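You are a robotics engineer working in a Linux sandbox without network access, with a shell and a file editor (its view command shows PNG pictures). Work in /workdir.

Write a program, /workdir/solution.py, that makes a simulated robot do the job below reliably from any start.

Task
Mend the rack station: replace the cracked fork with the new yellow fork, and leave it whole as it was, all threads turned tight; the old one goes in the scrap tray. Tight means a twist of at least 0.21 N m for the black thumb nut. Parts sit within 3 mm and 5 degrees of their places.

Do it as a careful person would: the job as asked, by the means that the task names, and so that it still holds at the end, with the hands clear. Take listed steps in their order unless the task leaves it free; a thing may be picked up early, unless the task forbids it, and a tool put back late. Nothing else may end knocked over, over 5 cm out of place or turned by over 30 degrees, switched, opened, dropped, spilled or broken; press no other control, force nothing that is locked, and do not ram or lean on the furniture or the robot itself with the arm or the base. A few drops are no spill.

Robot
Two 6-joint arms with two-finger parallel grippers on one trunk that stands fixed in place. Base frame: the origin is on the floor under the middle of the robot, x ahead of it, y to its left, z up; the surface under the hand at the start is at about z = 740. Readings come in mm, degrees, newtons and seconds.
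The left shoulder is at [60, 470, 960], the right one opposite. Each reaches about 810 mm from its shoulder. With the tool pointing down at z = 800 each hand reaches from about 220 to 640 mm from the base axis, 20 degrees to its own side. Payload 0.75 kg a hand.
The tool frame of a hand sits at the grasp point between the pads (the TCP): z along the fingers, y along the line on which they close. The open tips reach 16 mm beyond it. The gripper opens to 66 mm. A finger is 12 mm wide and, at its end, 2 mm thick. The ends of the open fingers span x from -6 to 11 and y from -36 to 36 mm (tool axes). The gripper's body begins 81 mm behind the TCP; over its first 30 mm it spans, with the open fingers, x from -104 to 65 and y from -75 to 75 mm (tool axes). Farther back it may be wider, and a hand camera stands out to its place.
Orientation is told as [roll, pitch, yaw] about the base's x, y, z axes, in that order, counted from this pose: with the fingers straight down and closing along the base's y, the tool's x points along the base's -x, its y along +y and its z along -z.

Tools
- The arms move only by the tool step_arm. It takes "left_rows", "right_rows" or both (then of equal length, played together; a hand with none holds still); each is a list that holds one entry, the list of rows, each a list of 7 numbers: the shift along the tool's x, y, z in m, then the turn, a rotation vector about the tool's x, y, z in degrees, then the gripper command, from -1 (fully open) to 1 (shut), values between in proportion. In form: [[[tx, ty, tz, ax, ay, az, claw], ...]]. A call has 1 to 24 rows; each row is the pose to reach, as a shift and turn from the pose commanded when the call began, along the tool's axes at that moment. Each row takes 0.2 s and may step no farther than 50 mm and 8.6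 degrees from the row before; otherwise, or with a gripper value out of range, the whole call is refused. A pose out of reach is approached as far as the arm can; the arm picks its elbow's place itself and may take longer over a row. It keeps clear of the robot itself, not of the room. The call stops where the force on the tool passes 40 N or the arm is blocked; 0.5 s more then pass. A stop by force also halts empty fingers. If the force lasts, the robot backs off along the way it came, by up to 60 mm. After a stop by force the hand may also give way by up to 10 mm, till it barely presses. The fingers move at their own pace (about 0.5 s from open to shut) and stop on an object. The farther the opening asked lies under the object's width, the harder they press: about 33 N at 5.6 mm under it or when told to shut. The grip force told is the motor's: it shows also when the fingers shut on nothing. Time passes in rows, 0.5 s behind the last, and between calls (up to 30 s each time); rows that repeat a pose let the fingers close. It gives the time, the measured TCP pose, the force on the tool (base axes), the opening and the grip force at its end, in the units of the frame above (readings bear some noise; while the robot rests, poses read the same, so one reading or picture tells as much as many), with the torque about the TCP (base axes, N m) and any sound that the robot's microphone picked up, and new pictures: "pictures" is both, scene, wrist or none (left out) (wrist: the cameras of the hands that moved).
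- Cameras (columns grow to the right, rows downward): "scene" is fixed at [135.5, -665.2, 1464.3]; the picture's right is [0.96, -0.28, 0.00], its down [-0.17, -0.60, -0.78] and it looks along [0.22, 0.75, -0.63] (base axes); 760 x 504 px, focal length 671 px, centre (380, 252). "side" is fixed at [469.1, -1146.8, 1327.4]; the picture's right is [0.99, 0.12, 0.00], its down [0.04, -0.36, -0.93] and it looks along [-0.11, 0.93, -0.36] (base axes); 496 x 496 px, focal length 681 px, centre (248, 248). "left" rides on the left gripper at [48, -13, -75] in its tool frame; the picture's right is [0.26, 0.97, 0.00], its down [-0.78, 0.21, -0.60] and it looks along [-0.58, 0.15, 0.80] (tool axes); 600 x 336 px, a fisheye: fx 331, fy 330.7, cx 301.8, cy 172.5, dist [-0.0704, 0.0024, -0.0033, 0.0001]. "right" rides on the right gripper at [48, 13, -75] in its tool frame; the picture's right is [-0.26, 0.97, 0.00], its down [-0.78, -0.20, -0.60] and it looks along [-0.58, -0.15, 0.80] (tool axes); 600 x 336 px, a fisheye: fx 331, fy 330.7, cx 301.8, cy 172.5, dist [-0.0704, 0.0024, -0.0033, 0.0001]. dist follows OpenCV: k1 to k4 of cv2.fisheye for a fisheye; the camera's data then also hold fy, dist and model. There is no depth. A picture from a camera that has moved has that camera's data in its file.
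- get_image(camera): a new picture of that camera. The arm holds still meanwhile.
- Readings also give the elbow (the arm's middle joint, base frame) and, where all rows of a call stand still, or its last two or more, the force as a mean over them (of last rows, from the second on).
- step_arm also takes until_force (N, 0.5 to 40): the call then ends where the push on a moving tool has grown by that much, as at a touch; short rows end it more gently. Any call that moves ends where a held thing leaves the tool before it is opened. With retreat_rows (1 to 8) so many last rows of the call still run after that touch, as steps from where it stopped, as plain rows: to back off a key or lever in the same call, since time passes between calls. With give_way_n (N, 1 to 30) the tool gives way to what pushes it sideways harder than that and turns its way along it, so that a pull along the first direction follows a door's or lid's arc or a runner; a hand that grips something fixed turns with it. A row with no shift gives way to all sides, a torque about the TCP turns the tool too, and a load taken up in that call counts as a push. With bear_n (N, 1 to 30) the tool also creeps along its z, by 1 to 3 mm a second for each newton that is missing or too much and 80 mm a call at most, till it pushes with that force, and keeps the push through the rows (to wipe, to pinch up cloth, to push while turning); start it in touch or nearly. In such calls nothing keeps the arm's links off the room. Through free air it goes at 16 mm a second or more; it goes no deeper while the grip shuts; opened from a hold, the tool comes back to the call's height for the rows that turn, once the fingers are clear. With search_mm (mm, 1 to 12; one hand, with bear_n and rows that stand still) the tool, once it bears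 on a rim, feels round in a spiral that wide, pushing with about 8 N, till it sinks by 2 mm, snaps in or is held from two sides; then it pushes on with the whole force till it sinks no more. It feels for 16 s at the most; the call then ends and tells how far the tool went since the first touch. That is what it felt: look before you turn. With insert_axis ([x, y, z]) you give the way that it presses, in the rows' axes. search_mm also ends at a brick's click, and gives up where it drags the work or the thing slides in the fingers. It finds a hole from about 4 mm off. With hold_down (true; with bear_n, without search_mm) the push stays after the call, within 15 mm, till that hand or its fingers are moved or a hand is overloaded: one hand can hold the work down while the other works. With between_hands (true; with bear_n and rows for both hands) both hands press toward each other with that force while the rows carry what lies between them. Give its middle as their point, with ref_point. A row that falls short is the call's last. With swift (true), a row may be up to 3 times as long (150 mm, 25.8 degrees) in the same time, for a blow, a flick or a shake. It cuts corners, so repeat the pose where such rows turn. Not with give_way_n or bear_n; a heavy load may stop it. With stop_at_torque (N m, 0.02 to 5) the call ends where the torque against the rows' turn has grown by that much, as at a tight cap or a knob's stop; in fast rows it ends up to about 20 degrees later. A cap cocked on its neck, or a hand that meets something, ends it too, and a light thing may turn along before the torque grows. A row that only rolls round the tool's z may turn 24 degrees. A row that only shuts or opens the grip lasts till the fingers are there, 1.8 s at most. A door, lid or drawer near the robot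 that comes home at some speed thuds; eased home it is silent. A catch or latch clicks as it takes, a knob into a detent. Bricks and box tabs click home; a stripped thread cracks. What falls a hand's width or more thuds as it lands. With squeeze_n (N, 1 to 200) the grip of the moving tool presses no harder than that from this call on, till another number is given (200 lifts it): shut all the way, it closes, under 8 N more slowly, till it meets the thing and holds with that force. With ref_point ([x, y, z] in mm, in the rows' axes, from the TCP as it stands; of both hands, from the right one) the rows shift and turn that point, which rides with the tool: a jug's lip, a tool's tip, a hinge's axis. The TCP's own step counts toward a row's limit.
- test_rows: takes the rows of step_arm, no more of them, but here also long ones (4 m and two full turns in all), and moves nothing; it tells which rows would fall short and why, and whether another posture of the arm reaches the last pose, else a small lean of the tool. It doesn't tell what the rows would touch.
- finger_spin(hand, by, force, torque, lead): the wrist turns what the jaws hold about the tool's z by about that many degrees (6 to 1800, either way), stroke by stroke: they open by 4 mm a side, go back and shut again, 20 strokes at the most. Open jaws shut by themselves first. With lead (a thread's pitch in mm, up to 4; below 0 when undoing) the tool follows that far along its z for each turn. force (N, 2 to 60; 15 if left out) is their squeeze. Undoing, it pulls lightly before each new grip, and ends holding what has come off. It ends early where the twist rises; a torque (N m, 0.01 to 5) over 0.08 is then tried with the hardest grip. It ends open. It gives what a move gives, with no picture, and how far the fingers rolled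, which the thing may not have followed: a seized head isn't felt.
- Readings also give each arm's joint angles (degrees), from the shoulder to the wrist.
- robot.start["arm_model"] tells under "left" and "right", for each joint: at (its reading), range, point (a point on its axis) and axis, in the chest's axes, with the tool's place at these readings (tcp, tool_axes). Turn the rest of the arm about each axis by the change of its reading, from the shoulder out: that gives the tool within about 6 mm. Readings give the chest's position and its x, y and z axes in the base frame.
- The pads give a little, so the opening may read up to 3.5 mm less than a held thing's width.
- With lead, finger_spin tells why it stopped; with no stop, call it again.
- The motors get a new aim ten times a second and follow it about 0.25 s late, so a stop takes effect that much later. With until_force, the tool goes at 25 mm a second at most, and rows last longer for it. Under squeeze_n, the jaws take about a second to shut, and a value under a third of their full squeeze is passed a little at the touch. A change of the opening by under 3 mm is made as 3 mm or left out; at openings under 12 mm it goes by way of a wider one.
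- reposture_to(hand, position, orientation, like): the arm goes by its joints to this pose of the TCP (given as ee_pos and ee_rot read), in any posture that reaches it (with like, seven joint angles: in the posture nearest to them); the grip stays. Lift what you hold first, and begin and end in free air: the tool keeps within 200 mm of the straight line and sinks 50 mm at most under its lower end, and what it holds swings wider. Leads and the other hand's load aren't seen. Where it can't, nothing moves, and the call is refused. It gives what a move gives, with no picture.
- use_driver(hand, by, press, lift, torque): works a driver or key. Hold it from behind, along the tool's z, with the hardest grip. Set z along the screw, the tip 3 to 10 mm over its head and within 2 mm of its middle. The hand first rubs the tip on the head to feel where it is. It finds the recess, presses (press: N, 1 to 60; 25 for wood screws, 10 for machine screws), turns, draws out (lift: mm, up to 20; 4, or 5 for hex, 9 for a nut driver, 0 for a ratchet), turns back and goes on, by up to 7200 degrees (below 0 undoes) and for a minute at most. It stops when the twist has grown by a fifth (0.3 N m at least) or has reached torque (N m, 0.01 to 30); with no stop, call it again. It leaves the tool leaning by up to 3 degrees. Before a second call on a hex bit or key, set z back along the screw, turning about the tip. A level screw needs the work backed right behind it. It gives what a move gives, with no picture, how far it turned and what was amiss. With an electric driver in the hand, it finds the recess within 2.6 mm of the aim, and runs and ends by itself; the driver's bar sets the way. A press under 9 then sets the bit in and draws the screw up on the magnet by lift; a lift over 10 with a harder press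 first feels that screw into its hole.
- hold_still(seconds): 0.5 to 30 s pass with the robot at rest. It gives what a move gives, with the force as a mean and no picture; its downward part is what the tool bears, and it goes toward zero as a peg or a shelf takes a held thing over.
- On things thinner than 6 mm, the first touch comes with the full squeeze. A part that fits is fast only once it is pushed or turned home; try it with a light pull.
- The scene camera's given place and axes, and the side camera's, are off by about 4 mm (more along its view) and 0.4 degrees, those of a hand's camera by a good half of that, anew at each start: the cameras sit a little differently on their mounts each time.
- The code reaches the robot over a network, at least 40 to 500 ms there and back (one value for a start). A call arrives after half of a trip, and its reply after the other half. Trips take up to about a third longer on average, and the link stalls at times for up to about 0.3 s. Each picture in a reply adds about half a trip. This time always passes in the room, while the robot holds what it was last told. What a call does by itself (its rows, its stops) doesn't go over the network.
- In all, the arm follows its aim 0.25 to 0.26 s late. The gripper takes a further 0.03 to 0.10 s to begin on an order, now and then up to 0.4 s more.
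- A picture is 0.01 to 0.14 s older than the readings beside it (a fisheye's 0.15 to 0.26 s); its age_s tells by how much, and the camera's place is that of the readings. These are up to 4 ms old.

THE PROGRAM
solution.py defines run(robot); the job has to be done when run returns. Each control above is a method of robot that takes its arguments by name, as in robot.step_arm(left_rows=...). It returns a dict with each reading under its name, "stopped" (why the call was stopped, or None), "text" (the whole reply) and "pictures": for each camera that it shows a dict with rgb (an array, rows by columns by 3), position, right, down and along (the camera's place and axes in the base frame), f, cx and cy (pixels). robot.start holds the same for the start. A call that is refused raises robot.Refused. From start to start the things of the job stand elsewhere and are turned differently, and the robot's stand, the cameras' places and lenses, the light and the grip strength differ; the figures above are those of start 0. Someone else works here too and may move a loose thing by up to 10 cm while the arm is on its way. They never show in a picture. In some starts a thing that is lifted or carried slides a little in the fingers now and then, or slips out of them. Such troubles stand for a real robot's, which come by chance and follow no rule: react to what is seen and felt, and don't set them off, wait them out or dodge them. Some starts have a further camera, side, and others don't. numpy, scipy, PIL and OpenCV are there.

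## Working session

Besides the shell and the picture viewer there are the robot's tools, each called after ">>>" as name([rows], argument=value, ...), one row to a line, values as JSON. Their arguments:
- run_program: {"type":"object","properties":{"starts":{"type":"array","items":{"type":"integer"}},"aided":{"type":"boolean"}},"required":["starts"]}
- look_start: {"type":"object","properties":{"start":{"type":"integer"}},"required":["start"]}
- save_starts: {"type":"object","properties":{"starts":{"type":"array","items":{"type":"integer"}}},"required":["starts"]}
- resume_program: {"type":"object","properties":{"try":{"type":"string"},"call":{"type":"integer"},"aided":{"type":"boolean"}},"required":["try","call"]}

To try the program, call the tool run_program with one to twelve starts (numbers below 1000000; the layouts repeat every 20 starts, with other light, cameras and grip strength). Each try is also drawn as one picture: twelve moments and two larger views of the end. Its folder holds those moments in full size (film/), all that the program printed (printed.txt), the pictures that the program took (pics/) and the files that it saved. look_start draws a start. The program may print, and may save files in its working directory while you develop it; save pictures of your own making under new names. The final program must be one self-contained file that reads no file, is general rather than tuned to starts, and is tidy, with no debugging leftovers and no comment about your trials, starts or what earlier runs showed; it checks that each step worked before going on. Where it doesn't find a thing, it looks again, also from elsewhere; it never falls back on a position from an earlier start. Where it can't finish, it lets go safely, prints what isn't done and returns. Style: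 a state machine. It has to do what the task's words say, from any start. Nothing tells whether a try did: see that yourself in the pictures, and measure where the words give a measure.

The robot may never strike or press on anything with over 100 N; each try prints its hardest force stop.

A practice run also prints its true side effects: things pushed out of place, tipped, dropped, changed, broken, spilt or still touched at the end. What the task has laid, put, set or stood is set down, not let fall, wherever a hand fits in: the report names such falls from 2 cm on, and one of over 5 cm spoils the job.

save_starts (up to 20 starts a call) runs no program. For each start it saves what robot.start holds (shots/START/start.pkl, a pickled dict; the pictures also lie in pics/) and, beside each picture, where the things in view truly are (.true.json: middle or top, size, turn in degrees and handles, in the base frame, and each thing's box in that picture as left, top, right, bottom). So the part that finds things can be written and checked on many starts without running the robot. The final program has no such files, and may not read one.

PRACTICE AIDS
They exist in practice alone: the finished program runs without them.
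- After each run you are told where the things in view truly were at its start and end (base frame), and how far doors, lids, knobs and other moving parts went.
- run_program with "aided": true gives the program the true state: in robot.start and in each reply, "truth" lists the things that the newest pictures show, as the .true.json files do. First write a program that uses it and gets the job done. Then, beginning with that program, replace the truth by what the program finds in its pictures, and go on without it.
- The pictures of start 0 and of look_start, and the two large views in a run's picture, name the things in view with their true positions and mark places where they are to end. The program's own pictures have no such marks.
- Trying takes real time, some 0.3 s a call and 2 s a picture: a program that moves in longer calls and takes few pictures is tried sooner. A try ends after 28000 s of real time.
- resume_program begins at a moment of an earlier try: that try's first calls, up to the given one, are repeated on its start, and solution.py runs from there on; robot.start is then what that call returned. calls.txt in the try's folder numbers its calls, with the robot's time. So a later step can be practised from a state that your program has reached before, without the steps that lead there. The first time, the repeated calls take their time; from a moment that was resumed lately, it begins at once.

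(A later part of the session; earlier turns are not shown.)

```bash
cd /workdir && cat dev/p7_plan.py; cat dev/ims.py dev/ev.sh dev/r.sh dev/mk.sh; head -c 1500 runs/073_start120/calls.txt; ls runs/073_start120 runs/073_start120/pics | head -20
```

```text
# --------------------------------------------------------------------------
# The choice of arm, grip and place for each move
# --------------------------------------------------------------------------

BETWEEN_ARMS = pose((320, 0, TABLE_Z))
EASY_REACH = 550.0
SPINNING_GRIP = hand_at(0, 0, 25, 0)
ALL_TURNS = sorted(range(-165, 181, 15), key=abs)
RIGHTS_ITSELF = 55


@dataclass
class Move:
    """One part's way from its start to a target; grip is the tool's pose in the part's frame."""
    part: Part
    arm: Arm
    grip: np.ndarray
    opening: float
    start: np.ndarray
    goal: Place
    target: np.ndarray
    lay: float = None           # for a part that has gone astray, the tip at which it is laid down

    @property
    def width(self):
        return self.part.width_in(self.grip)


def headroom(tool, gap):
    """How well a hand stays off the table; a millimetre at its fingers counts as ten at its body."""
    body, tips = (np.min(points @ tool[2, :3]) + tool[2, 3] - TABLE_Z for points in (HAND_BODY, finger_points(gap)))
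    return min(body, 10 * tips)


class Planner:
    """Finds a way for one part among all the others. Variants and repeated failures shuffle the choices."""

    def __init__(self, part, kit, arms, station, ground, variant=0):
        self.part, self.kit, self.arms, self.station, self.variant = part, kit, arms, station, variant
        self.relief = Relief(ground, [(BASE, station)] + kit.things(part))
        self.seat = station @ part.seat
        self.unease = min(max(part.failures - 1, 0), 3)
        self.extra = 0

    def dice(self, count):
        seed = self.variant, self.kit.all.index(self.part), self.part.failures
        return np.random.default_rng(seed).normal(size=count)

    def ranked(self, choices, costs, shuffle):
        """The choices by rising cost, each cost off by chance by about shuffle."""
        return [choices[k] for k in np.argsort(costs + shuffle * self.dice(len(choices)), kind="stable")]

    def opening(self, grip):
        """How wide the fingers go around the part: barely so where there is little room."""
        part = self.part
        return part.width_in(grip) + (part.opening - part.width if self.extra >= 0 or part.place is Place.SEAT else 8)

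    def can(self, arm, at, grip, lift=12.0):
        """Whether the arm can hold the part so at this pose, and lift it."""
        tool = at @ grip
        return (arm.chain.stretch(tool) < WRIST_REACH + 25 and self.relief.admits(tool, self.opening(grip), self.extra)
                and arm.reaches(tool, lift))

    def holds(self):
        """Each arm with each grip, the better ones first: an arm near its full stretch is unsteady."""
        def stretch(arm, grip):
            return arm.chain.stretch(self.seat @ grip)

        if self.part.shape is NUT and self.part.place is Place.SEAT:
            arm = min(self.arms, key=lambda arm: stretch(arm, SPINNING_GRIP))
            facing = np.sign(self.seat[1, 3] - arm.chain.shoulder[1])
            tools = [self.seat @ rolled(facing * yaw) @ SPINNING_GRIP for yaw in (50, 20, 80)]
            return [(arm, inv(self.seat) @ arm.within_reach(tool, self.part.lift)) for tool in tools]
        holds = [(arm, grip) for grip in self.part.grips for arm in self.arms]
        stretches = np.array([stretch(*hold) for hold in holds])
        costs = np.arange(len(holds)) // 2 / 4 + np.maximum(stretches - EASY_REACH, 0) / 15 + stretches / 1000
        return self.ranked(holds, costs, self.unease)

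    def starts(self, at, holds, seated=False):
        """The holds that can take the part at this pose, each with that pose as a round part is turned for it."""
        poses = [at] if self.part.period or seated else [at @ rolled(angle) for angle in ALL_TURNS]
        poses.sort(key=lambda at: round(abs(at[2, 1]), 1))
        for arm, grip in holds:
            for at in poses:
                if self.can(arm, at, grip, self.part.lift if seated else 12.0):
                    yield arm, grip, at
                    break

    def targets(self, goal, tip):
        """The poses that the part may be put in, tipped by so much, the better ones first."""
        part = self.part
        if goal is Place.SEAT:
            return [self.seat]
        if goal is Place.TRAY:
            spots, margin = carry(self.kit.tray.at, sheet(-36, 36, -16, 16, TRAY_FLOOR, 9)), 8
            spots = self.ranked(spots, np.linalg.norm(spots - self.kit.tray.at[:3, 3], axis=1), 10 * self.unease)
        else:
            spots, margin = self.free_spots(), 16 + self.extra
        heading = np.degrees(np.arctan2(-part.at[0, 1], part.at[1, 1]))
        turns = ALL_TURNS[:1 if part.shape is HOLDER and part.place is Place.SEAT else None]
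        turned = [rolled(heading + angle) @ part.shape.lying(tip) for angle in turns]
        clouds = [carry(at, part.cloud) for at in turned]
        return (pose(spot) @ at for spot in spots for at, cloud in zip(turned, clouds)
                if self.relief.room(cloud + spot, margin) > -0.5)

    def free_spots(self):
        """Bare spots around the station: near it for low parts, away from all work for the tall holder."""
        x, y = self.station[:2, 3]
        spots = grid(x - 210, x + 31, y - 285, y + 271, 15)

        def away(at):
            return np.linalg.norm(spots - at[:3, 3], axis=1)

        if self.part.shape is HOLDER:
            work = [self.station, self.kit.tray.at, pose(self.kit.new_fork.middle())]
            costs = -np.min([away(at) for at in work], axis=0) - 0.5 * away(BETWEEN_ARMS)
        elif self.part.shape in (OLD_FORK, NEW_FORK):
            costs = away(BETWEEN_ARMS)
        else:
            costs = away(self.seat) + 2 * np.maximum(170 - away(BETWEEN_ARMS), 0)
        needed = (self.kit.need() or [self.part])[0]
        if needed is not self.part and needed.place is not Place.SEAT:
            costs += 4 * np.maximum(170 - away(pose(needed.middle())), 0)
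        return [spot for spot in self.ranked(spots, costs, 25 * (self.variant + self.unease))
                if self.relief.room(spot[None], 44 if self.part.shape is HOLDER else 30) > -0.5]

    def ends(self, goal, holds, tip=0):
        """Each target with each of the holds that can bring the part there."""
        for target in self.targets(goal, tip) if holds else ():
            for hold in holds:
                if self.can(hold[0], target, hold[1], self.part.lift if goal is Place.SEAT else 12.0):
                    yield hold, target

    def fetch(self, goal):
        """The move that brings the part to the goal, or to a spot on the table from where another hold can."""
        part, holds, seated = self.part, self.holds(), self.part.place is Place.SEAT
        for relay, self.extra in ((False, 10), (False, 0), (True, 10), (True, 0), (False, -4), (True, -4)):
            starts = list(self.starts(self.seat if seated else part.at, holds, seated))
            later = [hold for hold in holds if relay and any(self.ends(goal, [hold]))]
            if relay and not later:
                continue
            for (arm, grip, at), target in self.ends(Place.TABLE if relay else goal, starts):
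                if not relay or any(self.starts(target, later)):
                    return Move(part, arm, grip, self.opening(grip), at, Place.TABLE if relay else goal, target)
        return None

    def tipping_holds(self, at, tip):
        """The holds that keep the hand off the table at this pose and at that tip, the roomier ones first."""
        part = self.part
        lie, grips = raised(part.shape.lying(tip), TABLE_Z), part.grips + part.pinches
        poses = [at] if part.period else [at @ rolled(angle) for angle in ALL_TURNS]
        rooms = np.array([min(headroom(lie @ grip, gap), max(headroom(at @ grip, gap) for at in poses))
                          for grip, gap in ((grip, part.width_in(grip) + 10) for grip in grips)])
        choices = self.ranked(list(zip(grips, rooms)), -rooms, 5 * self.unease)
        return [(arm, grip) for grip, room in choices if room > 4 for arm in self.arms]

    def righting(self):
        """The move that lays a stray part where the next can take it: upright, or else a step nearer to that."""
        part = self.part
        aims = [(Place.TRAY, tip, 0) for tip in (0, 180) if part.shape is OLD_FORK]
        aims += [(Place.TABLE, tip, nearer) for tip, nearer in zip(part.lays, (0, *part.lays))]
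        for goal, tip, nearer in aims:
            holds, lie = self.tipping_holds(part.at, tip), part.shape.lying(tip)
            if tip > RIGHTS_ITSELF:
                settling, later = pose(), self.tipping_holds(raised(lie, TABLE_Z), nearer)[:12]
            else:
                settling, later = inv(lie) @ part.shape.lying(0), self.holds()
            for self.extra in (10, 0, -4):
                starts = list(islice(self.starts(part.at, holds), 12))
                for (arm, grip, at), target in islice(self.ends(goal, starts, tip), 0, 2500, 5):
                    if goal is Place.TRAY or any(self.starts(target @ settling, later)):
                        return Move(part, arm, grip, self.opening(grip), at, goal, target, tip)
        return None

    def put_away(self, move, grip):
        """The target for the part as it is held: the move's own, if that will do."""
        wished, self.extra = move.target, -4
        grip = inv(wished) @ raised(wished @ grip, 4)
        if self.relief.room(carry(wished, self.part.cloud), 6) > -0.5:
            for _, _, target in self.starts(wished, [(move.arm, grip)]):
                return target
        for self.extra in (10, 0, -4):
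            for _, target in self.ends(move.goal, [(move.arm, grip)], move.lay or 0):
                return target
        raise Setback(f"there is no room for {self.part.name}")


def rehearse(kit, arms, station, ground, variant, first=None):
    """Plays the rest of the job through in thought, after a first need if given: the moves, and whether they end it."""
    states = [(part.place, part.at) for part in kit.all]
    moves, need = [], first or kit.need()
    while need and len(moves) < 16:
        part, goal = need
        planner = Planner(part, kit, arms, station, ground, variant)
        move = None if part.place is Place.ASTRAY else planner.fetch(goal)
        if move is None and part.place is not Place.SEAT and part.at is states[kit.all.index(part)][1]:
            move = planner.righting()
        if move is None:
            break
        moves.append(move)
        part.place = move.goal
        part.at = upright(*move.target[:2, 3], TABLE_Z, yaw_of(move.target)) if move.lay else move.target
        need = kit.need()
    for part, (place, at) in zip(kit.all, states):
        part.place, part.at = place, at
    return moves, need is None


def next_move(kit, arms, station, ground):
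    """The move that rights the topmost stray part; else the first of a way that ends the job, or gets farthest."""
    for part in sorted(kit.those(Place.ASTRAY), key=lambda part: -part.middle()[2]):
        move = Planner(part, kit, arms, station, ground).righting()
        if move:
            return move
    nut = kit.nut_to_turn()
    first = (nut, Place.SEAT) if nut else None
    parked = [part for part in kit.those(Place.TABLE)[::-1] if part is not kit.tray]
    ways = [(variant, first) for variant in range(6)]
    ways += [(variant, (part, Place.TABLE)) for variant in (0, 1, 3) for part in parked]
    best = []
    for variant, opening in ways:
        moves, whole = rehearse(kit, arms, station, ground, variant, opening)
        if whole:
            return moves[0]
        if opening == first and len(moves) > len(best):
            best = moves
    if not best:
        raise DeadEnd(f"no hand can move {(first or kit.need())[0].name}")
    return best[0]


import sys; exec(open('/workdir/dev/base.py').read())
L=log(sys.argv[1]); print(*[i for i in range(int(sys.argv[2]),int(sys.argv[3])+1) if L[i] and L[i][0]=='get_image'])
# sh dev/ev.sh RUN_startS [before] [after] : lines round setbacks
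sh /workdir/dev/o.sh $1 | grep -B${2:-3} -A${3:-6} SETBACK
# sh dev/r.sh [RUN CALL] [LOUD states]
if [ -n "$2" ]; then R="('$1',$2)"; else R=None; fi
echo "RESUME=$R; VERB=False; LOUD='$3'.split(',')" > /workdir/dev/opts.py; sh /workdir/dev/mk.sh rec.py
cd /workdir/dev; cat p1_geom.py p2_shapes.py p3_parts.py p4_view.py p5_arm.py p6_room.py p65_kit.py p7_plan.py p75_find.py p8_job.py "$@" > ../solution.py
1 4.1 s step_arm
2 7.7 s step_arm
3 9.5 s step_arm
4 15.1 s get_image
5 17.4 s step_arm
6 17.9 s get_image
7 20.6 s step_arm
8 21.2 s get_image
9 35.3 s step_arm
10 38.1 s step_arm
11 38.6 s get_image
12 67.6 s step_arm
13 69.0 s step_arm
14 69.5 s get_image
15 72.8 s step_arm
16 73.4 s get_image
17 77.3 s step_arm
18 77.8 s get_image
19 80.2 s step_arm
20 80.8 s get_image
21 83.6 s step_arm
22 86.2 s step_arm
23 88.6 s step_arm
24 91.1 s step_arm
25 93.5 s step_arm
26 96.0 s step_arm
27 98.5 s step_arm
28 100.9 s step_arm
29 101.6 s get_image
30 105.3 s step_arm
31 107.7 s step_arm
32 109.7 s step_arm
33 111.9 s step_arm
34 114.0 s step_arm
35 116.2 s step_arm
36 118.7 s step_arm
37 120.7 s step_arm
38 122.8 s step_arm
39 124.8 s step_arm
40 126.9 s step_arm
41 129.1 s step_arm
42 131.2 s step_arm
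43 133.2 s step_arm
44 135.2 s step_arm
45 137.3 s step_arm
46 139.3 s step_arm
47 141.4 s step_arm
48 143.5 s step_arm
49 145.6 s step_arm
50 147.7 s step_arm
51 149.7 s step_arm
52 151.6 s step_arm
53 153.7 s step_arm
54 155.8 s step_arm
55 157.7 s step_arm
56 159.6 s step_arm
57 160.1 s get_image
58 163.4 s step_arm
59 164.0 s get_image
60 167.4 s step_arm
61 170.7 s step_arm
62 173.2 s step_arm
63 174.8 s step_arm
64 177.7 s step_arm
65 178.3 s get_image
66 183.8 s step_arm
67 185.6 s step_arm
68 190.1 s step_arm
69 191.8 s step_arm
70 192.3 s get_image
71 195.5 s step_arm
72 196.0 s get_image
73 198.4 s step_arm
74 198.9 s get_image
75 202.3 s step_arm
76 202.9 s get_image
77 runs/073_start120:
calls.txt
film
film.png
pics
printed.txt
solution.py

runs/073_start120/pics:
000_left.json
000_left.png
000_right.json
000_right.png
000_scene.json
000_scene.png
000_side.json
000_side.png
005_scene.json
005_scene.png
007_left.json
```

```bash
cd /workdir && cat dev/rec.py dev/base.py dev/mont.py; cat runs/073_start120/printed.txt | head -30; ls runs/073_start120/pics | tail -30; ls runs/073_start120/film; ls runs/073_start127/pics | grep png | tail -50 | tr '\n' ' '
```

```text
# ---- development wrapper ----
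import pickle as _pk, traceback as _tb, sys as _sys, io as _io, os as _os, glob as _glob, time as _time
np.set_printoptions(precision=1,suppress=True,linewidth=200)
_out=open('out.txt','w')
def tilt_of(a): return float(np.degrees(np.arccos(np.clip(abs(a[2, 2]), 0, 1))))
class _Rec:
    def __init__(s,r,start,n0=0): s.__dict__.update(r=r,start=start,log=[('start',{},start)],n0=n0,last=r.start,seen={})
    @property
    def n(s): return s.n0+len(s.log)-1
    def __getattr__(s,n):
        a=getattr(s.r,n)
        if n=='Refused': return a
        def f(**k):
            res=a(**k); s.log.append((n,k,res)); s.__dict__['last']={**s.last,**res}
            if res.get('stopped') and 'torque grew' not in res['stopped'] or res.get('sound'): say('  !',str(res.get('stopped'))[:90],res.get('sound') or '')
            if 'out of reach' in res.get('text',''): say('  ! out of reach')
            return res
        return f
def say(*a): print(REC.n,*[('%.2f'%x if isinstance(x,(float,np.floating)) else x) for x in a],file=_out,flush=True)
def _nm(J,shape): return {BASE:'base',NUT:'nut',BAR:'bar',OLD_FORK:'old',NEW_FORK:'new',HOLDER:'holder',TRAY:'tray'}.get(shape,'fingers')
_TN={'old':'cracked fork','new':'yellow fork','bar':'clamp bar','nut':'black thumb nut','holder':'empty tool holder','tray':'scrap tray'}
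def _truth(J,part,at):
    T=REC.last.get('truth') or []; S0=getattr(J,'S0',None)
    c=[t for t in T if t['name']==_TN[_nm(J,part.shape)]]
    if not c or S0 is None: return ''
    mid=carry(S0@inv(J.station)@at,part.shape.middle); t=min(c,key=lambda t:np.linalg.norm(t['centre']-mid))
    return 'true-belief %s yaw %.0f tilt %.0f/%.0f'%(np.round(t['centre']-mid).astype(int),wrap(t['yaw']+90-yaw_of(S0@inv(J.station)@at),180) if part.period else 0,t['tilt'],tilt_of(at))
def _odd(J):
    r=[]
    for t in REC.last.get('truth',[]):
        c=[p for p in J.kit.all if _TN[_nm(J,p.shape)]==t['name'] and p.at is not None and p.place is not Place.LOST]
        if t['name'] in _TN.values() and not any(np.linalg.norm(carry(J.S0@inv(J.station)@p.at,p.shape.middle)-t['centre'])<5 and t['tilt']<5 for p in c):
            r.append('%s %s yaw %d tilt %d'%(t['name'],carry(inv(J.S0),t['centre']).astype(int),t['yaw'],t['tilt']))
    return r
def _patch(cls,name):
    def deco(f):
        old=getattr(cls,name); setattr(cls,name,lambda *a,**k:f(old,*a,**k))
    return deco
@_patch(Arm,'sight')
def _(old,arm,view,group,at,*a,**k):
    t0=arm.tool; r=old(arm,view,group,at,*a,**k); nm=_nm(JOB,group[0][0]); d=between(t0,arm.tool)
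    if nm=='base':
        if r[1].count>20 and (r[1].score<.42 or np.abs(d).max()>2 and STATE not in('SURVEY','APPROACH')) or VERB: say('  see',arm.side[0],r[1].score,r[1].count,d)
    elif nm=='nut' and STATE in LOUD and a and a[0][2,2]>4: say('  gauge',r[1].score,r[1].count,'h',float(JOB.nut_height()),'saw',None if r[0] is None else float(r[0][2,3]-836))
    elif r[0] is None or r[1].score<.52 or np.abs(between(at,r[0])).max()>2.5 or VERB: say('  '+nm,r[1].score,r[1].count,None if r[0] is None else between(at,r[0])[[0,1,5]],d if np.abs(d).max()>1 else '')
    return r
@_patch(Job,'watch_load')
def _(old,J,arm,view,load):
    h=J.held; old(J,arm,view,load); d=between(h,J.held); back=inv(arm.tool@arm.mount); at=inv(arm.mount)@J.held
    e=Edges(view,load.group,at,[(s,back@p) for s,p in J.things()]); sc=e.score(at)
    if VERB or sc<.45 or np.abs(d).max()>2.5: say('  held',sc,len(e.points),d,_truth(J,load,arm.tool@J.held))
@_patch(Job,'pick_out')
def _(old,J,view,camera,group,*a,**k):
    r=old(J,view,camera,group,*a,**k); (VERB or STATE!='SURVEY' or STATE in LOUD) and say('  pick',_nm(J,group[0][0]),r[1],None if r[0] is None else (r[0][:2,3],round(yaw_of(r[0])))); return r
def _rel(J):
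    m=J.move; arm=m.arm
    if m.part.place is Place.HAND: return 'part',between(pose(),inv(m.target)@arm.tool@J.held)
    return 'tool',between(pose(),inv(m.part.at@m.grip)@arm.tool)[:3]
@_patch(Job,'go')
def _(old,J,arm,target,**k):
    try: old(J,arm,target,**k)
    finally:
        if (VERB or STATE in LOUD) and J.move and k.get('pace',30)<3: say('  go' if k.get('free') is False else '  fly',_rel(J)[1],'lag %.1f'%between(arm.tool,target)[2])
@_patch(Arm,'settle')
def _(old,arm,target,*a,**k):
    n=REC.n; r=old(arm,target,*a,**k)
    if VERB or REC.n-n>5: say('  settle',REC.n-n,between(arm.tool,target))
    return r
@_patch(Arm,'roll')
def _(old,arm,angle,*a,**k):
    t=arm.twist; r=old(arm,angle,*a,**k)
    if arm.gap<35 and (VERB or STATE in LOUD): say('  roll %.0f got %.1f'%(angle,arm.twist-t),'T',float(arm.resistance),'e5 %.1f'%yaw_of(inv(arm.read)@arm.aim),'z',float((inv(JOB.station)@arm.tool)[2,3]),'gap',arm.gap)
    return r
@_patch(Job,'is_missing')
def _(old,J,part,sights,least=.5):
    fits=[locate(v,part.group,inv(c)@part.at,turned_doubt(PLACE_DOUBT,inv(c)),seen_from(c,J.things(part))) for v,c in sights]
    sc=[f.score for f in fits if f.count>=25]; r=old(J,part,sights,least)
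    if sc and (max(sc)<least+.12 or STATE in LOUD): say('  shows',part.name,['%.2f/%d'%(f.score,f.count) for f in fits],'MISSING' if r else '')
    return r
def _tip(at): return round(float(np.degrees(np.arccos(np.clip(at[2,2],-1,1)))))
@_patch(Finder,'hint')
def _(old,F,sights,*a):
    t0=_time.process_time(); r=old(F,sights,*a); say('  hint',len(sights),None if r is None else (carry(inv(F.station),F.part.middle(r)).astype(int),_tip(r)),'%.0fs'%(_time.process_time()-t0)); return r
@_patch(Finder,'identify')
def _(old,F,hint,sights):
    t0=_time.process_time(); r=old(F,hint,sights); say('  ident',len(sights),float(r[0]),carry(inv(F.station),F.part.middle(r[1])).astype(int),'tip',_tip(r[1]),_truth(JOB,F.part,r[1]),'%.0fs'%(_time.process_time()-t0)); return r
@_patch(Finder,'note')
def _(old,F,at):
    old(F,at); say('  FOUND',F.part.name,F.part.place.name)
def _objects(J): return dict([('robot',J.robot),('job',J),('kit',J.kit)]+[(a.side,a) for a in J.arms]+[(p.name,p) for p in J.kit.all])
_SKIP=('robot','chain','shape','grips','cloud','arms','kit','all','seat','width','opening','lead_','rest','period','tint','top','name','pinches','lies','lays','sames','twins')
def _snap(J,state):
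    objs=_objects(J); ids={id(o):k for k,o in objs.items()}
    data={k:{a:(('MOVE',vars(v)) if isinstance(v,Move) else ('PLACE',v.name) if isinstance(v,Place) else v) for a,v in vars(o).items() if a not in _SKIP and not (a=='lead' and isinstance(o,Part))} for k,o in objs.items() if k not in('robot','kit')}
    class P(_pk.Pickler):
        def persistent_id(s,o): return ids.get(id(o)) or ('@'+o.name if isinstance(o,Place) else None)
    b=_io.BytesIO(); P(b).dump(data); SNAPS[REC.n]=(state.name,b.getvalue())
def _restore(J,blob):
    objs=_objects(J)
    class U(_pk.Unpickler):
        def persistent_load(s,k): return Place[k[1:]] if k[0]=='@' else objs[k]
    for k,d in U(_io.BytesIO(blob)).load().items():
        for a,v in d.items(): setattr(objs[k],a,Move(**v[1]) if isinstance(v,tuple) and v and isinstance(v[0],str) and v[0]=='MOVE' else Place[v[1]] if isinstance(v,tuple) and v and isinstance(v[0],str) and v[0]=='PLACE' else v)
def _state(st):
    @_patch(Job,st.name.lower())
    def _(old,J):
        global STATE
        STATE=st.name; _snap(J,st); m=J.move; t0=_time.process_time()
        if st.name=='APPROACH':
            gi=[i for i,q in enumerate(m.part.grips) if np.allclose(q,m.grip)] if m.lay is None else 'lay %d leans %.0f %.0f'%(m.lay,tilt_of(m.start@m.grip),tilt_of(m.target@m.grip))
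            say('==',m.part.name,m.arm.side,'grip',gi,'~%.0f'%tilt_of(m.grip),'%.0f'%m.arm.chain.stretch(J.station@m.part.seat@m.grip),m.part.place.name,'->',m.goal.name,(inv(J.station)@m.target)[:2,3],'t=%d'%REC.last['time_s'])
        elif st.name not in('CHOOSE','GRASP','SET_DOWN','UNSCREW','SURVEY'): say(st.name)
        try: r=old(J)
        except Exception as e: say('  SETBACK',repr(e)[:200]); raise
        finally:
            if st.name=='SEARCH' and hasattr(J,'S0'): say('  truth',_odd(J))
        if st.name=='SURVEY':
            tr={t['name']:t for t in REC.start.get('truth',[])}
            if 'clamp bar' in tr: J.S0=upright(*tr['clamp bar']['centre'][:2],740)
            cv2.imwrite('ground.png',np.clip(Relief(J.ground,J.things()).heights[0]-740,0,127).astype(np.uint8)[::-1,::-1]*2)
        if st.name in('LOWER_ON','SLIDE_IN') and _truth(J,m.part,m.part.at): say('  placed',between(m.target,m.part.at),_truth(J,m.part,m.part.at))
        if _time.process_time()-t0>25: say('  cpu',_time.process_time()-t0)
        return r
for _s in State:
    if _s.name!='DONE': _state(_s)
SNAPS={}; STATE=''; EXP=None; FIX=lambda J:None
exec(open('/workdir/dev/opts.py').read())
def run(robot):
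    global REC,JOB
    try:
        if RESUME:
            old=_pk.load(open(_glob.glob('/workdir/runs/%s*/snaps.pkl'%RESUME[0])[0],'rb')); name,blob=old['snaps'][RESUME[1]]
            SNAPS.update({k:v for k,v in old['snaps'].items() if k<RESUME[1]})
            REC=_Rec(robot,old['start'],RESUME[1]); JOB=Job(REC); _restore(JOB,blob); FIX(JOB); EXP(JOB) if EXP else JOB.run(State[name])
        else:
            REC=_Rec(robot,robot.start); JOB=Job(REC); EXP(JOB) if EXP else JOB.run()
        say('END t=%d setbacks %d'%(REC.last['time_s'],JOB.setbacks),[p.name for p,g in JOB.kit.undone()] or '')
    except Exception: say(_tb.format_exc()); print(_tb.format_exc()[-900:])
    finally:
        _pk.dump(dict(start=REC.start,snaps=SNAPS),open('snaps.pkl','wb')); _pk.dump([None]*REC.n0+REC.log,open('log.pkl','wb'))
exec(open('/workdir/dev/model0.py').read()); exec(open('/workdir/dev/p3_parts.py').read()); exec(open('/workdir/dev/p5_arm.py').read())
def log(run):
    import glob
    return pickle.load(open(sorted(glob.glob('/workdir/runs/%s*/log.pkl'%run))[0],'rb'))
class Fake:
    def __init__(s,start): s.start=start
def replay(L,side):
    """yields index, arm (absorbed), commanded joints"""
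    a=Arm(Fake(L[0][2]),side)
    for i,(n,k,r) in enumerate(L):
        if n=='step_arm' and side+'_rows' in k:
            row=np.array(k[side+'_rows'][0][-1]); a.aim=a.aim@pose(row[:3]*1000,turn(row[3:6])); a.absorb(r)
            yield i,a,a.chain.solve(a.aim,a.joints),r
SEATS=dict(fork=(OLD_FORK,pose((0,0,70))),bar=(BAR,pose((0,0,84))),left=(NUT,pose((0,48,96))),right=(NUT,pose((0,-48,96))),holder=(HOLDER,pose((-60,0,28))))
def sights(L,verbose=False):
    """replays the KF; yields index, arm, view, seats, station pose, fit, correction"""
    tr={t['name']:t for t in L[0][2]['truth']}; c=tr['clamp bar']['centre']; S=upright(c[0],c[1],740)
    want=dict(fork=('cracked fork',(-30,0,77)),bar=('clamp bar',(0,0,90)),left=('black thumb nut',(0,48,105)),right=('black thumb nut',(0,-48,105)),holder=('empty tool holder',(-60,0,91)))
    seats=dict(SEATS); F=Fake(L[0][2]); arms={h:Arm(F,h) for h in ('left','right')}
    for i,(n,k,r) in enumerate(L):
        if 'left_ee_pos' in r:
            for a in arms.values(): a.absorb(r)
        if n=='get_image' and k['camera'] in arms:
            a=arms[k['camera']]; F.get_image=lambda camera:r
            for key,(name,p) in want.items():
                d=[np.linalg.norm(t['centre']-carry(S,p)) for t in r['truth'] if t['name']==name]
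                if key in seats and d and min(d)>1.8 and (name!='black thumb nut' or min(d)<60 or len(d)==2): del seats[key]
            v=a.look(); t0=a.tool; at,f=a.sight(v,[(BASE,pose())]+list(seats.values()),S,least=.35)
            yield i,a,v,dict(seats),S,f,between(t0,a.tool)
exec(open('/workdir/dev/p6_room.py').read())
def truths(things):
    d={t['name']:t for t in things}; r={}
    c=d['clamp bar']['centre']; r['S']=upright(c[0],c[1],740)
    t=d['yellow fork']; r['F']=upright(*t['centre'][:2],740,t['yaw']+90)@pose((30,0,0))
    t=d['scrap tray']; r['T']=upright(*t['centre'][:2],740,t['yaw']+90)
    return r
exec(open('/workdir/dev/p65_kit.py').read()); exec(open('/workdir/dev/p7_plan.py').read()); exec(open('/workdir/dev/p75_find.py').read())
def calls(run,side,a,b,src=None):
    """commanded vs measured, for calls a..b"""
    L=log(run); st=pickle.load(open(sorted(__import__('glob').glob('/workdir/runs/%s*/snaps.pkl'%run))[0],'rb'))['start']; arm=Arm(Fake(st),side); n0=min(i for i,e in enumerate(L) if e is not None)
    if n0: arm.aim=job_at(src or run,n0)[0].arms[side=='right'].aim
    for i,e in enumerate(L):
        if e is None: continue
        n,k,r=e
        if n=='step_arm' and side+'_rows' in k:
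            row=np.array(k[side+'_rows'][0][-1]); arm.aim=arm.aim@pose(row[:3]*1000,turn(row[3:6])); arm.absorb(r); aim=arm.aim
            if r['stopped'] or 'out of reach' in r['text']: arm.aim=arm.read
            if a<=i<=b: yield i,arm,aim,k,r
def job_at(run,call):
    """the Job as at the last snapshot before call, with the arms' readings of that call"""
    import glob
    g=dict(globals()); 
    if 'Job' not in g:
        exec(open('/workdir/dev/p8_job.py').read(),globals())
        src=open('/workdir/dev/rec.py').read(); import io as _io; globals().update(_io=_io,_pk=pickle)
        exec(src[src.index('def _objects'):src.index('def _state')],globals())
    old=pickle.load(open(sorted(glob.glob('/workdir/runs/%s*/snaps.pkl'%run))[0],'rb')); k=max(c for c in old['snaps'] if c<=call)
    F=Fake(old['start']); J=Job(F); _restore(J,old['snaps'][k][1]); L=log(run)
    for i in range(k+1,call+1):
        if 'left_ee_pos' in L[i][2]:
            for a in J.arms: a.absorb(L[i][2])
    F.get_image=lambda camera:L[call][2]
    return J,old['snaps'][k][0]
def tilt_of(a): return float(np.degrees(np.arccos(np.clip(abs(a[2, 2]), 0, 1))))
import sys,glob
from PIL import Image, ImageDraw
def mont(files,out,cols=3,scale=1,crop=None):
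    ims=[Image.open(f).convert('RGB') if isinstance(f,str) else Image.fromarray(f) for f in files]
    if crop: ims=[i.crop(crop) for i in ims]
    if scale!=1: ims=[i.resize((int(i.width*scale),int(i.height*scale)),Image.BICUBIC) for i in ims]
    w=max(i.width for i in ims);h=max(i.height for i in ims)
    W=Image.new('RGB',(w*cols,h*((len(ims)+cols-1)//cols)))
    for k,i in enumerate(ims):
        ImageDraw.Draw(i).text((4,h-14),files[k].split('/')[-1] if isinstance(files[k],str) else str(k),fill=(0,255,0))
        W.paste(i,((k%cols)*w,(k//cols)*h))
    W.save(out)
if __name__=='__main__':
    mont(sys.argv[3:],'/workdir/v/m.png',int(sys.argv[1]),float(sys.argv[2]))
lower_on: the right nut has left the hand
slide_in: the tool holder has left the hand
set_down: the tool holder has left the hand
search: the yellow fork is nowhere to be seen
search: the yellow fork is nowhere to be seen
search: the yellow fork is nowhere to be seen
not done: the yellow fork is not on its seat
not done: the clamp bar is not on its seat
not done: the tool holder is not on its seat
950_left.json
950_left.png
953_right.json
953_right.png
956_right.json
956_right.png
959_right.json
959_right.png
963_right.json
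963_right.png
968_left.json
968_left.png
970_scene.json
970_scene.png
971_left.json
971_left.png
973_right.json
973_right.png
976_left.json
976_left.png
978_left.json
978_left.png
983_right.json
983_right.png
985_right.json
985_right.png
990_left.json
990_left.png
994_right.json
994_right.png
00_0s.png
01_114s.png
02_184s.png
03_371s.png
04_710s.png
05_1088s.png
06_1347s.png
07_1811s.png
08_2439s.png
09_2944s.png
10_3264s.png
11_3610s.png
356_left.png 360_right.png 365_left.png 367_left.png 369_left.png 372_right.png 376_right.png 384_right.png 390_right.png 395_right.png 397_right.png 401_right.png 403_right.png 406_scene.png 407_left.png 408_right.png 411_right.png 416_left.png 419_right.png 421_right.png 426_left.png 430_right.png 434_left.png 436_left.png 439_left.png 442_right.png 445_right.png 453_right.png 460_right.png 465_right.png 467_right.png 471_right.png 473_right.png 476_scene.png 477_left.png 478_right.png 480_right.png 482_right.png 485_right.png 487_right.png 491_left.png 495_right.png 500_left.png 502_left.png 504_left.png 507_right.png 513_right.png 527_right.png 532_right.png 534_right.png 
```

```bash
cd /workdir && cat dev/p5_arm.py | sed -n 120,306p; cat dev/p3_parts.py | sed -n 1,149p
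```

```text
    def wander(self):
        """Lets the local part of the misreading fade with the way travelled."""
        step = between(self.last_seen, self.read)
        kept = np.exp(-(1.0 + np.linalg.norm(step[:3]) + np.linalg.norm(step[3:])) / 150)
        fade = np.r_[np.ones(12), np.full(6, kept)]
        self.bias *= fade
        self.bias_doubt *= np.outer(fade, fade)
        self.bias_doubt[12:, 12:] += (1 - kept ** 2) * spread(*WANDER)
        self.last_seen = self.read.copy()

    def tool_doubt(self):
        mapping = self.bias_map(self.joints)
        return mapping @ self.bias_doubt @ mapping.T

    def learn(self, tool, doubt):
        """Takes in that the tool is at this pose, which leaves this doubt."""
        mapping = self.bias_map(self.joints)
        before = self.tool_doubt()
        gain = self.bias_doubt @ mapping.T @ np.linalg.inv(before)
        self.bias = self.bias + gain @ (between(self.read, tool) - mapping @ self.bias)
        self.bias_doubt = self.bias_doubt - gain @ (before - doubt) @ gain.T

    # Seeing.

    def look(self):
        view = View(self.robot.get_image(camera=self.side)["pictures"][self.side])
        view.blockers = seen_from(self.mount, fingers(self.gap))
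        self.wander()
        return view

    def sight(self, view, group, at, doubt=np.zeros((6, 6)), others=(), least=0.5):
        """Finds a group near the pose at, and learns from that where the tool is. Gives its pose and the fit."""
        tool, own = self.tool, self.tool_doubt()
        back = inv(self.camera)
        turned = np.kron(np.eye(2), back[:3, :3])
        lever = np.eye(6)
        lever[:3, 3:] = np.radians(1) * np.cross(np.eye(3), at[:3, 3] - tool[:3, 3]).T
        moved = -turned @ lever
        prior = moved @ own @ moved.T + turned @ doubt @ turned.T
        fit = locate(view, group, back @ at, prior, seen_from(self.camera, others))
        if fit.score < least:
            return None, fit
        known = np.linalg.inv(prior)
        at = nudge(at, doubt @ turned.T @ known @ between(back @ at, fit.at))
        gain = own @ moved.T @ known
        self.learn(at @ inv(self.mount @ fit.at), own - gain @ (prior - fit.doubt) @ gain.T)
        return at, fit

    # Moving.

    def within_reach(self, target, lift=0.0):
        """The target, leant about the fingertips as little as lets the arm reach it and a lift above it."""
        high = raised(target, lift)
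        spare = WRIST_REACH + self.chain.stretch(high) - self.chain.stretch(self.as_read(high))
        axis = unit(np.cross(target[:3, 3] - self.chain.shoulder, UP))
        for lean in np.arange(0, 45, 0.5):
            leant = nudge(target @ TIPS, np.r_[0, 0, 0, lean * axis]) @ inv(TIPS)
            if self.chain.stretch(raised(leant, lift)) <= spare:
                break
        return leant

    def joints_at(self, read):
        joints = self.chain.solve(read, self.chain.seed(read))
        joints[5] = wrap(joints[5])
        return joints

    def reaches(self, target, lift):
        """Whether the target and a lift above it lie within the arm's length and its joints' ranges."""
        if self.chain.stretch(raised(target, lift)) > WRIST_REACH + 25:
            return False
        read = self.as_read(raised(target, lift))
        joints = self.joints_at(read)
        low, high = self.chain.limits.T + JOINT_MARGIN * np.array([[1], [-1]])
        return self.chain.stretch(read) <= WRIST_REACH + 1 and bool(np.all((joints > low) & (joints < high)))

    def send(self, aims, **options):
        """Plays commanded poses as rows."""
        rows = []
        for aim in aims:
            step = inv(self.aim) @ aim
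            rows.append([*map(float, step[:3, 3] / 1000), *map(float, turn_of(step)), float(self.claw)])
        reply = self.robot.step_arm(**{f"{self.side}_rows": [rows]}, **options)
        self.absorb(reply)
        self.aim = self.read if reply["stopped"] or "out of reach" in reply["text"] else aims[-1]
        return reply

    def play_joints(self, path):
        """Plays commanded joint angles, in as many rows and calls as they need."""
        aims, last = [], self.aim
        for joints in path:
            step = between(last, self.chain.forward(joints)[0])
            count = int(max(np.linalg.norm(step[:3]) / 48, np.linalg.norm(step[3:]) / 8.2)) + 1
            aims += [nudge(last, step * (k + 1) / count) for k in range(count)]
            last = aims[-1]
        for k in range(0, len(aims), 24):
            reply = self.send(aims[k:k + 24])
            if self.aim is self.read:
                break
        return reply

    def follow(self, way, free=True, fade=1.0):
        """Goes through these joint angles, each joint led by its friction's play; free moves teach the sag."""
        begin, path = self.joints, []
        for before, joints in zip([begin, *way], way):
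            self.lead = np.clip(fade * self.lead + (joints - before) / 0.1, -1, 1)
            path.append(joints + self.sag + STRETCH_SAG / np.sin(np.radians(joints[2] / 2)) + self.lead * PLAY)
        reply = self.play_joints(path)
        if free and not reply["stopped"]:
            short = way[-1] - self.joints
            self.sag += 0.5 * short / max(1.0, np.abs(short).max() / 1.5)
        return reply

    def course(self, begin, end, pace):
        """Read poses on the straight way, with the wrist turning the way that its range allows, and staying bent."""
        first, last = self.joints_at(begin), self.joints_at(end)
        twist = self.chain.clockwise * (last[5] - first[5])
        step = between(begin, end @ rolled(-twist))
        count = int(max(np.linalg.norm(step[:3]) / pace, np.linalg.norm(step[3:] + twist * end[:3, 2]) / 7)) + 1
        shares = [*np.arange(1, count) / count, 1 - 0.4 / count, 1 - 0.1 / count, 1, 1]
        if abs(last[3] - first[3]) > 45:
            return [pose(begin[:3, 3] + share * step[:3], self.chain.forward(first + share * (last - first))[0][:3, :3])
                    for share in shares]
        return [nudge(begin, step * share) @ rolled(twist * share) for share in shares]

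    def way_through(self, reads):
        way = [self.joints]
        for read in reads:
            way.append(self.chain.solve(read, way[-1]))
        return way[1:]

    def go(self, target, pace=30.0, free=True, wiggle=0.0):
        """Goes straight to the target by pace a row, the wrist circling by wiggle degrees on the way."""
        way = self.way_through(self.course(self.read, self.as_read(self.within_reach(target)), pace))
        for k in range(len(way) - 3):
            way[k] = way[k] + wiggle * np.array([0, 0, 0, np.cos(1.1 * k), np.sin(1.1 * k), 2 * np.sin(0.7 * k)])
        return self.follow(way, free)

    def settle(self, target, flat, height):
        """Lands on the target anew until it is met within flat and height, which widen try by try. Tells if it is."""
        goal = self.as_read(target)
        for slack in (1, 1, 1.2, 1.4, 1.7, 2.0, 2.3, 2.6):
            miss = between(self.read, goal) / slack
            if np.linalg.norm(miss[:2]) <= flat and abs(miss[2]) <= height and np.abs(miss[3:]).max() <= flat:
                return True
            if self.follow(self.way_through(raised(goal, rise) for rise in SOFT_LANDING), fade=0.8)["stopped"]:
                break
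        return False

    @property
    def twist(self):
        """Where the wrist stands in its range, clockwise from above."""
        return self.chain.clockwise * self.joints[5]

    def roll(self, angle, pace=23.0, rest=0, **options):
        """Turns the wrist alone, clockwise from above for angles above zero, and rests for so many rows."""
        count = int(abs(angle) / pace) + 1
        aims = [self.aim @ rolled(angle * (k + 1) / count) for k in range(count)]
        reply = self.send(aims + aims[-1:] * rest, **options)
        if reply["stopped"]:
            self.follow([self.joints], free=False)
        return reply

    @property
    def resistance(self):
        """The torque against a clockwise turn of the wrist."""
        return -self.torque @ self.read[:3, 2]

    def fingers_to(self, gap, **options):
        self.claw = 1 - 2 * gap / FULL_GAP
        return self.send([self.aim] * 2, **options)


def hand_at(x, y, z, yaw, lean=0.0):
    """The tool pointing down, its fingers swung by lean away from its camera's side."""
    return upright(x, y, z, yaw) @ tipped(-lean) @ pose(matrix=DOWN)


def pinch_at(x, y, z, yaw, lean=0.0):
    """The same, with the middle of the fingertips at that place."""
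    return hand_at(x, y, z, yaw, lean) @ pose((-3.5, 0, -14))


def drawn_up(tool, height):
    """The tool moved upward along the faces of its fingers."""
    return pose(height * unit(UP - tool[2, 1] * tool[:3, 1])) @ tool


def finger_shapes(side):
    """A finger's blade and knuckle; the blade's tip lies at y = 0."""
    def at(x, y, z):
        return np.array([x, side * y, z])

    front = [at(8.7, 0, 14.9), at(8.7, 1.7, 14.9), at(14.9, 15.4, -16), at(21.3, 26.5, -46)]
    back = [at(-1.2, 0, 14.9), at(-12.2, 3.0, -16), at(-23.0, 6.0, -46)]
    blade = Shape(1.5)
    blade.solid(front + back + [at(-1.2, 1.7, 14.9), at(25.7, 8, -67), at(25.7, 33, -67), at(-30.6, 8, -67),
                                at(-30.6, 33, -67)], BLACK)
    for a, b in [(back[0], front[0]), *zip(front, front[1:]), *zip(back, back[1:])]:
        blade.edge(a, b, 0.3)
    knuckle = Shape(1.0)
    knuckle.round(12.0, 12.0, 3.0, 25.5, BLACK, rims=())
    return blade, knuckle


FINGERS = {side: finger_shapes(side) for side in (-1, 1)}


def fingers(gap):
    """The fingers in the tool's frame."""
    group = []
    for side, (blade, knuckle) in FINGERS.items():
        group.append((blade, pose((0, side * gap / 2, 0))))
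        group.append((knuckle, pose((16.3, side * gap / 2, -52.8), turn((-90 * side, 0, 0)))))
    return group


# The station's frame: origin on the table under the block's middle, the fork reaching out along -x.
BLOCK_TOP = 70.0
BAR_SEAT = 84.0
NUT_SEAT = 96.0
STUD_TOP = 110.5
PIN_TOP = 80.0
STUD_Y = 48.0
PIN_Y = 14.0
SLOT_X = -60.0
HOLDER_SEAT = 28.0
TRAY_FLOOR = 4.0
LEAFLET_RIDGE, LEAFLET_SIDE, LEAFLET_HEIGHT = 134.0, 210.0, 265.0
TABLE_Z = 740.0


def base_shape():
    shape = Shape()
    shape.box(-29.8, 29.8, -84.8, 84.8, 0, 6.2, BLACK)
    shape.box(-24.6, 24.6, -65.6, 65.6, 6.2, BLOCK_TOP, WHITE)
    label = [(-24.7, -60.3, 38.7), (-24.7, -25.8, 38.7), (-24.7, -25.8, 55.3), (-24.7, -60.3, 55.3)]
    shape.solid(label + [(x + 0.02, y, z) for x, y, z in label], BLACK)
    for a, b in zip(label, label[1:] + label[:1]):
        shape.edge(a, b)
    for side in (-1, 1):
        shape.round(3.9, 3.9, BLOCK_TOP, STUD_TOP, STEEL, (0, side * STUD_Y))
        shape.round(3.0, 3.0, BLOCK_TOP, PIN_TOP, STEEL, (0, side * PIN_Y))
    return shape


def fork_shape(look):
    """Origin on the underside, between the two holes."""
    shape = Shape()
    shape.box(-23.8, 22, -28, 28, 0, 14, look)
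    for side in (-1, 1):
        arc = [(SLOT_X + 18.5 * np.cos(a), side * 18.5 * np.sin(a)) for a in np.radians(np.linspace(0, 90, 7))]
        prong = [(-73, side * 18.5), (-82, side * 21.6), (-82, side * 26), (-76.2, side * 28)]
        for z in (0, 10):
            shape.outline(arc + prong + [(-23.8, side * 28)], z, closed=False)
        shape.prism([arc[-1], *prong, (SLOT_X, side * 28)], 0, 10, look, edges=False)
        for a, b in zip(arc[::2], arc[2::2]):
            shape.prism([a, b, (b[0], side * 28), (-23.8, side * 28), (-23.8, a[1])], 0, 10, look, edges=False)
        for z in (-0.06, 14):
            shape.spot(3.2, z, (0, side * PIN_Y), DARK_STEEL)
    return shape


def bar_shape():
    """Origin under the middle; the bar lies along y."""
    shape = Shape()
    shape.box(-12, 12, -62, 62, 0, 12, STEEL)
    for side in (-1, 1):
        shape.spot(4.8, 12, (0, side * STUD_Y), BLACK)
    return shape


def nut_shape():
    """Origin under the hub."""
    shape = Shape(1.5)
    shape.round(8.05, 8.05, 0, 7.1, BLACK, rims=(0,))
    shape.round(14.7, 14.7, 7.1, 19, BLACK)
    return shape


def holder_shape():
    """Origin under the nose; the flanges' flats face along x."""
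    shape = Shape()
    rim = np.clip(ring(23.4, 0, count=24), (-21.1, -24, 0), (21.1, 24, 0))
    for z0, z1 in ((35.3, 37.8), (52.3, 55.0)):
        shape.solid(np.r_[rim + (0, 0, z0), rim + (0, 0, z1)], BEIGE)
        for z in (z0, z1):
            shape.circle(23.4, z, keep=lambda points: np.abs(points[:, 0]) < 20.5)
            for x in (-21.1, 21.1):
                shape.edge((x, -10, z), (x, 10, z), density=2)
    shape.round(15.4, 15.4, 0, 4.2, BLACK, rims=(0,))
    shape.prism([(y, x) for x, y, _ in ring(19.75, 0, count=6)], 4.2, 24, BLACK)
    shape.round(14, 14, 24, 35.3, DARK_STEEL, rims=())
    shape.round(18, 18, 37.8, 52.3, DARK_STEEL, rims=())
    shape.round(16, 8.65, 55, 104.5, OLIVE)
    shape.round(7.95, 7.95, 104.5, 108.1, BLACK, rims=(1,))
    shape.round(4.1, 4.1, 108.1, 117.2, BLACK, rims=())
    shape.round(4.1, 6.1, 117.2, 119.8, BLACK, rims=())
    shape.round(6.1, 6.1, 119.8, 121.9, BLACK)
    shape.round(6.1, 3.7, 121.9, 125, BLACK, rims=(1,))
    return shape


def tray_shape():
    """Origin under the middle; the long sides lie along x."""
    shape = Shape(4.0)
    shape.box(-88, 88, -58, 58, 0, TRAY_FLOOR, RED, edges=False)
    for side in (-1, 1):
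        shape.box(-90, 90, side * 57, side * 60, 0, 25, RED, edges=False)
        shape.box(side * 87, side * 90, -60, 60, 0, 25, RED, edges=False)
        for z in (0, 25):
            shape.edge((-90, side * 60, z), (90, side * 60, z), 8)
            shape.edge((side * 90, -60, z), (side * 90, 60, z), 8)
    return shape


def leaflet_shape():
    """A tent of card. Origin under the middle of the foot of its face, which leans back along x."""
    shape = Shape(8.0)
    sides = (-LEAFLET_SIDE, LEAFLET_SIDE)
    face = [(0, y, 0) for y in sides] + [(LEAFLET_RIDGE, y, LEAFLET_HEIGHT) for y in sides[::-1]]
    shape.solid(face + [(193, y, 0) for y in sides], PAPER)
    for a, b in zip(face, face[1:] + face[:1]):
        shape.edge(a, b)
    return shape


BASE = base_shape()
LEAFLET = leaflet_shape()
TRAY = tray_shape()
OLD_FORK = fork_shape(OCHRE)
NEW_FORK = fork_shape(YELLOW)
BAR = bar_shape()
NUT = nut_shape()
HOLDER = holder_shape()
```

```bash
cd /workdir && awk '$2>1480 && $2<2500' runs/073_start120/calls.txt | tr '\n' ';' | sed 's/ s step_arm//g; s/ s get_image/ IMG/g'; echo; ls runs/073_start120/pics | grep png | sort -n | tr '\n' ' ' | tail -c 2200
```

```text
605 1481.6;606 1483.3;607 1485.6;608 1490.0;609 1492.0;610 1496.5;611 1498.4;612 1500.0;613 1500.5 IMG;614 1503.7;615 1504.3 IMG;616 1506.6;617 1507.2 IMG;618 1510.5;619 1511.1 IMG;620 1513.4;621 1519.1;622 1524.3;623 1526.0;624 1530.5;625 1531.1 IMG;626 1535.5;627 1537.6;628 1543.3;629 1545.0;630 1548.2;631 1548.7 IMG;632 1551.2;633 1557.7;634 1561.3;635 1562.6;636 1563.8;637 1565.1;638 1566.7;639 1568.8;640 1573.7;641 1575.5;642 1580.0;643 1581.8;644 1583.3;645 1583.9 IMG;646 1587.1;647 1587.6 IMG;648 1589.9;649 1590.4 IMG;650 1593.7;651 1594.2 IMG;652 1598.8;653 1601.0;654 1602.8;655 1604.0;656 1605.3;657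 1606.5;658 1607.7;659 1609.1;660 1610.3;661 1611.6;662 1612.9;663 1614.4;664 1615.9;665 1617.3;666 1618.5;667 1619.7;668 1621.1;669 1622.3;670 1623.7;671 1625.4;672 1628.0;673 1628.6 IMG;674 1631.4;675 1632.7;676 1634.0;677 1635.2;678 1636.8;679 1639.1;680 1643.6;681 1645.5;682 1649.4;683 1651.0;684 1651.7 IMG;685 1655.0;686 1655.7 IMG;687 1659.4;688 1660.0 IMG;689 1664.7;690 1668.8;691 1670.7;692 1671.3 IMG;693 1674.5;694 1676.5;695 1678.6;696 1680.7;697 1682.5;698 1684.3;699 1686.4;700 1688.3;701 1690.4;702 1692.3;703 1694.4;704 1696.2;705 1698.0;706 1700.2;707 1702.1;708 1703.9;709 1705.9;710 1708.0;711 1710.1;712 1712.2;713 1714.0;714 1715.9;715 1717.6;716 1720.4;717 1722.5;718 1724.5;719 1726.3;720 1730.0;721 1735.1;722 1736.9;723 1737.4 IMG;724 1742.3;725 1742.8 IMG;726 1760.3;727 1760.8 IMG;728 1765.6;729 1766.1 IMG;730 1772.5;731 1773.1 IMG;732 1809.1;733 1810.7;734 1811.3 IMG;735 1832.0 IMG;736 1854.8 IMG;737 1879.3;738 1881.2;739 1881.7 IMG;740 1905.0;741 1905.6 IMG;742 1921.3;743 1923.4;744 1925.3;745 1928.6;746 1930.5;747 1932.5;748 1935.2;749 1935.6 IMG;750 1959.2;751 1959.8 IMG;752 1970.0;753 1970.5 IMG;754 1982.7;755 1986.2;756 1986.7 IMG;757 2006.5;758 2008.3;759 2009.0 IMG;760 2028.3;761 2030.2;762 2035.1;763 2037.0;764 2037.6 IMG;765 2048.4;766 2052.2;767 2052.8 IMG;768 2067.9;769 2068.4 IMG;770 2088.1;771 2088.6 IMG;772 2103.3;773 2105.2;774 2105.8 IMG;775 2121.2;776 2123.2;777 2127.3;778 2128.7;779 2129.3 IMG;780 2132.5;781 2133.1 IMG;782 2136.1;783 2136.6 IMG;784 2141.2;785 2145.2;786 2149.4;787 2151.2;788 2151.7 IMG;789 2154.9;790 2155.5 IMG;791 2159.0;792 2161.0;793 2162.8;794 2164.7;795 2166.7;796 2168.5;797 2170.2;798 2173.0;799 2175.1;800 2177.4;801 2180.2;802 2185.4;803 2187.2;804 2187.7 IMG;805 2192.5;806 2193.0 IMG;807 2197.1;808 2201.5;809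 2203.4;810 2203.9 IMG;811 2208.6;812 2210.6;813 2215.0;814 2216.8;815 2217.3 IMG;816 2223.1;817 2225.0;818 2229.3;819 2231.1;820 2231.7 IMG;821 2236.3;822 2238.1;823 2242.3;824 2244.2;825 2244.7 IMG;826 2257.8;827 2259.7;828 2263.0;829 2264.8;830 2265.3 IMG;831 2270.1;832 2272.0;833 2272.5 IMG;834 2278.9;835 2279.4 IMG;836 2312.9;837 2314.8;838 2315.3 IMG;839 2327.4 IMG;840 2338.5 IMG;841 2353.2;842 2355.0;843 2355.6 IMG;844 2369.0;845 2369.5 IMG;846 2385.1;847 2387.0;848 2390.5;849 2392.4;850 2392.9 IMG;851 2403.8;852 2404.4 IMG;853 2414.6;854 2416.4;855 2421.5;856 2423.3;857 2423.9 IMG;858 2433.5;859 2438.5;860 2440.4;861 2440.9 IMG;862 2453.1;863 2455.3;864 2457.2;865 2457.9 IMG;866 2460.4;867 2464.0;868 2465.9;869 2469.9;870 2471.7;871 2472.2 IMG;872 2474.6;873 2478.3;874 2482.3;875 2484.2;876 2484.8 IMG;
g 545_right.png 547_right.png 552_right.png 562_right.png 565_right.png 567_right.png 570_right.png 573_left.png 580_right.png 582_right.png 584_right.png 589_right.png 599_right.png 601_right.png 604_right.png 610_right.png 613_right.png 615_right.png 617_right.png 619_right.png 627_right.png 634_right.png 641_right.png 647_right.png 652_right.png 657_right.png 670_left.png 672_left.png 674_left.png 676_left.png 682_left.png 688_left.png 703_right.png 705_right.png 707_right.png 709_right.png 731_right.png 742_left.png 744_left.png 747_left.png 751_left.png 782_left.png 784_left.png 787_left.png 789_left.png 791_left.png 794_scene.png 795_left.png 796_right.png 799_left.png 801_left.png 810_left.png 812_left.png 814_left.png 817_right.png 820_right.png 826_left.png 829_right.png 831_right.png 833_right.png 836_right.png 841_left.png 843_left.png 846_left.png 851_left.png 853_left.png 867_left.png 869_left.png 873_right.png 878_left.png 883_right.png 888_left.png 894_right.png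 897_right.png 899_right.png 902_scene.png 903_left.png 904_right.png 907_left.png 909_left.png 914_right.png 916_right.png 921_left.png 926_right.png 930_right.png 936_left.png 941_right.png 946_left.png 948_left.png 950_left.png 953_right.png 956_right.png 959_right.png 963_right.png 968_left.png 970_scene.png 971_left.png 973_right.png 976_left.png 978_left.png 983_right.png 985_right.png 990_left.png 994_right.png 1001_right.png 1006_left.png 1011_right.png 1016_left.png 1018_left.png 1020_left.png 1023_right.png 1025_right.png 1027_right.png 1031_right.png 1037_left.png 1040_scene.png 1041_left.png 1042_right.png 1045_left.png 1047_left.png 1051_right.png 1053_right.png 1057_left.png 1062_right.png 1066_right.png 1072_left.png 1077_right.png 1082_left.png 1084_left.png 1086_left.png 1089_right.png 1092_right.png 1094_right.png 1098_right.png 1103_left.png 1108_right.png 1114_left.png 1118_right.png 1121_right.png 1123_right.png 1126_scene.png 1127_left.png 1128_right.png 1131_left.png 1133_left.png 1137_right.png 1139_right.png 1143_left.png 1148_right.png 1152_right.png 1157_left.png 1162_right.png 1169_left.png 1171_left.png 1173_left.png 1176_right.png 1179_right.png 1181_right.png 
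```

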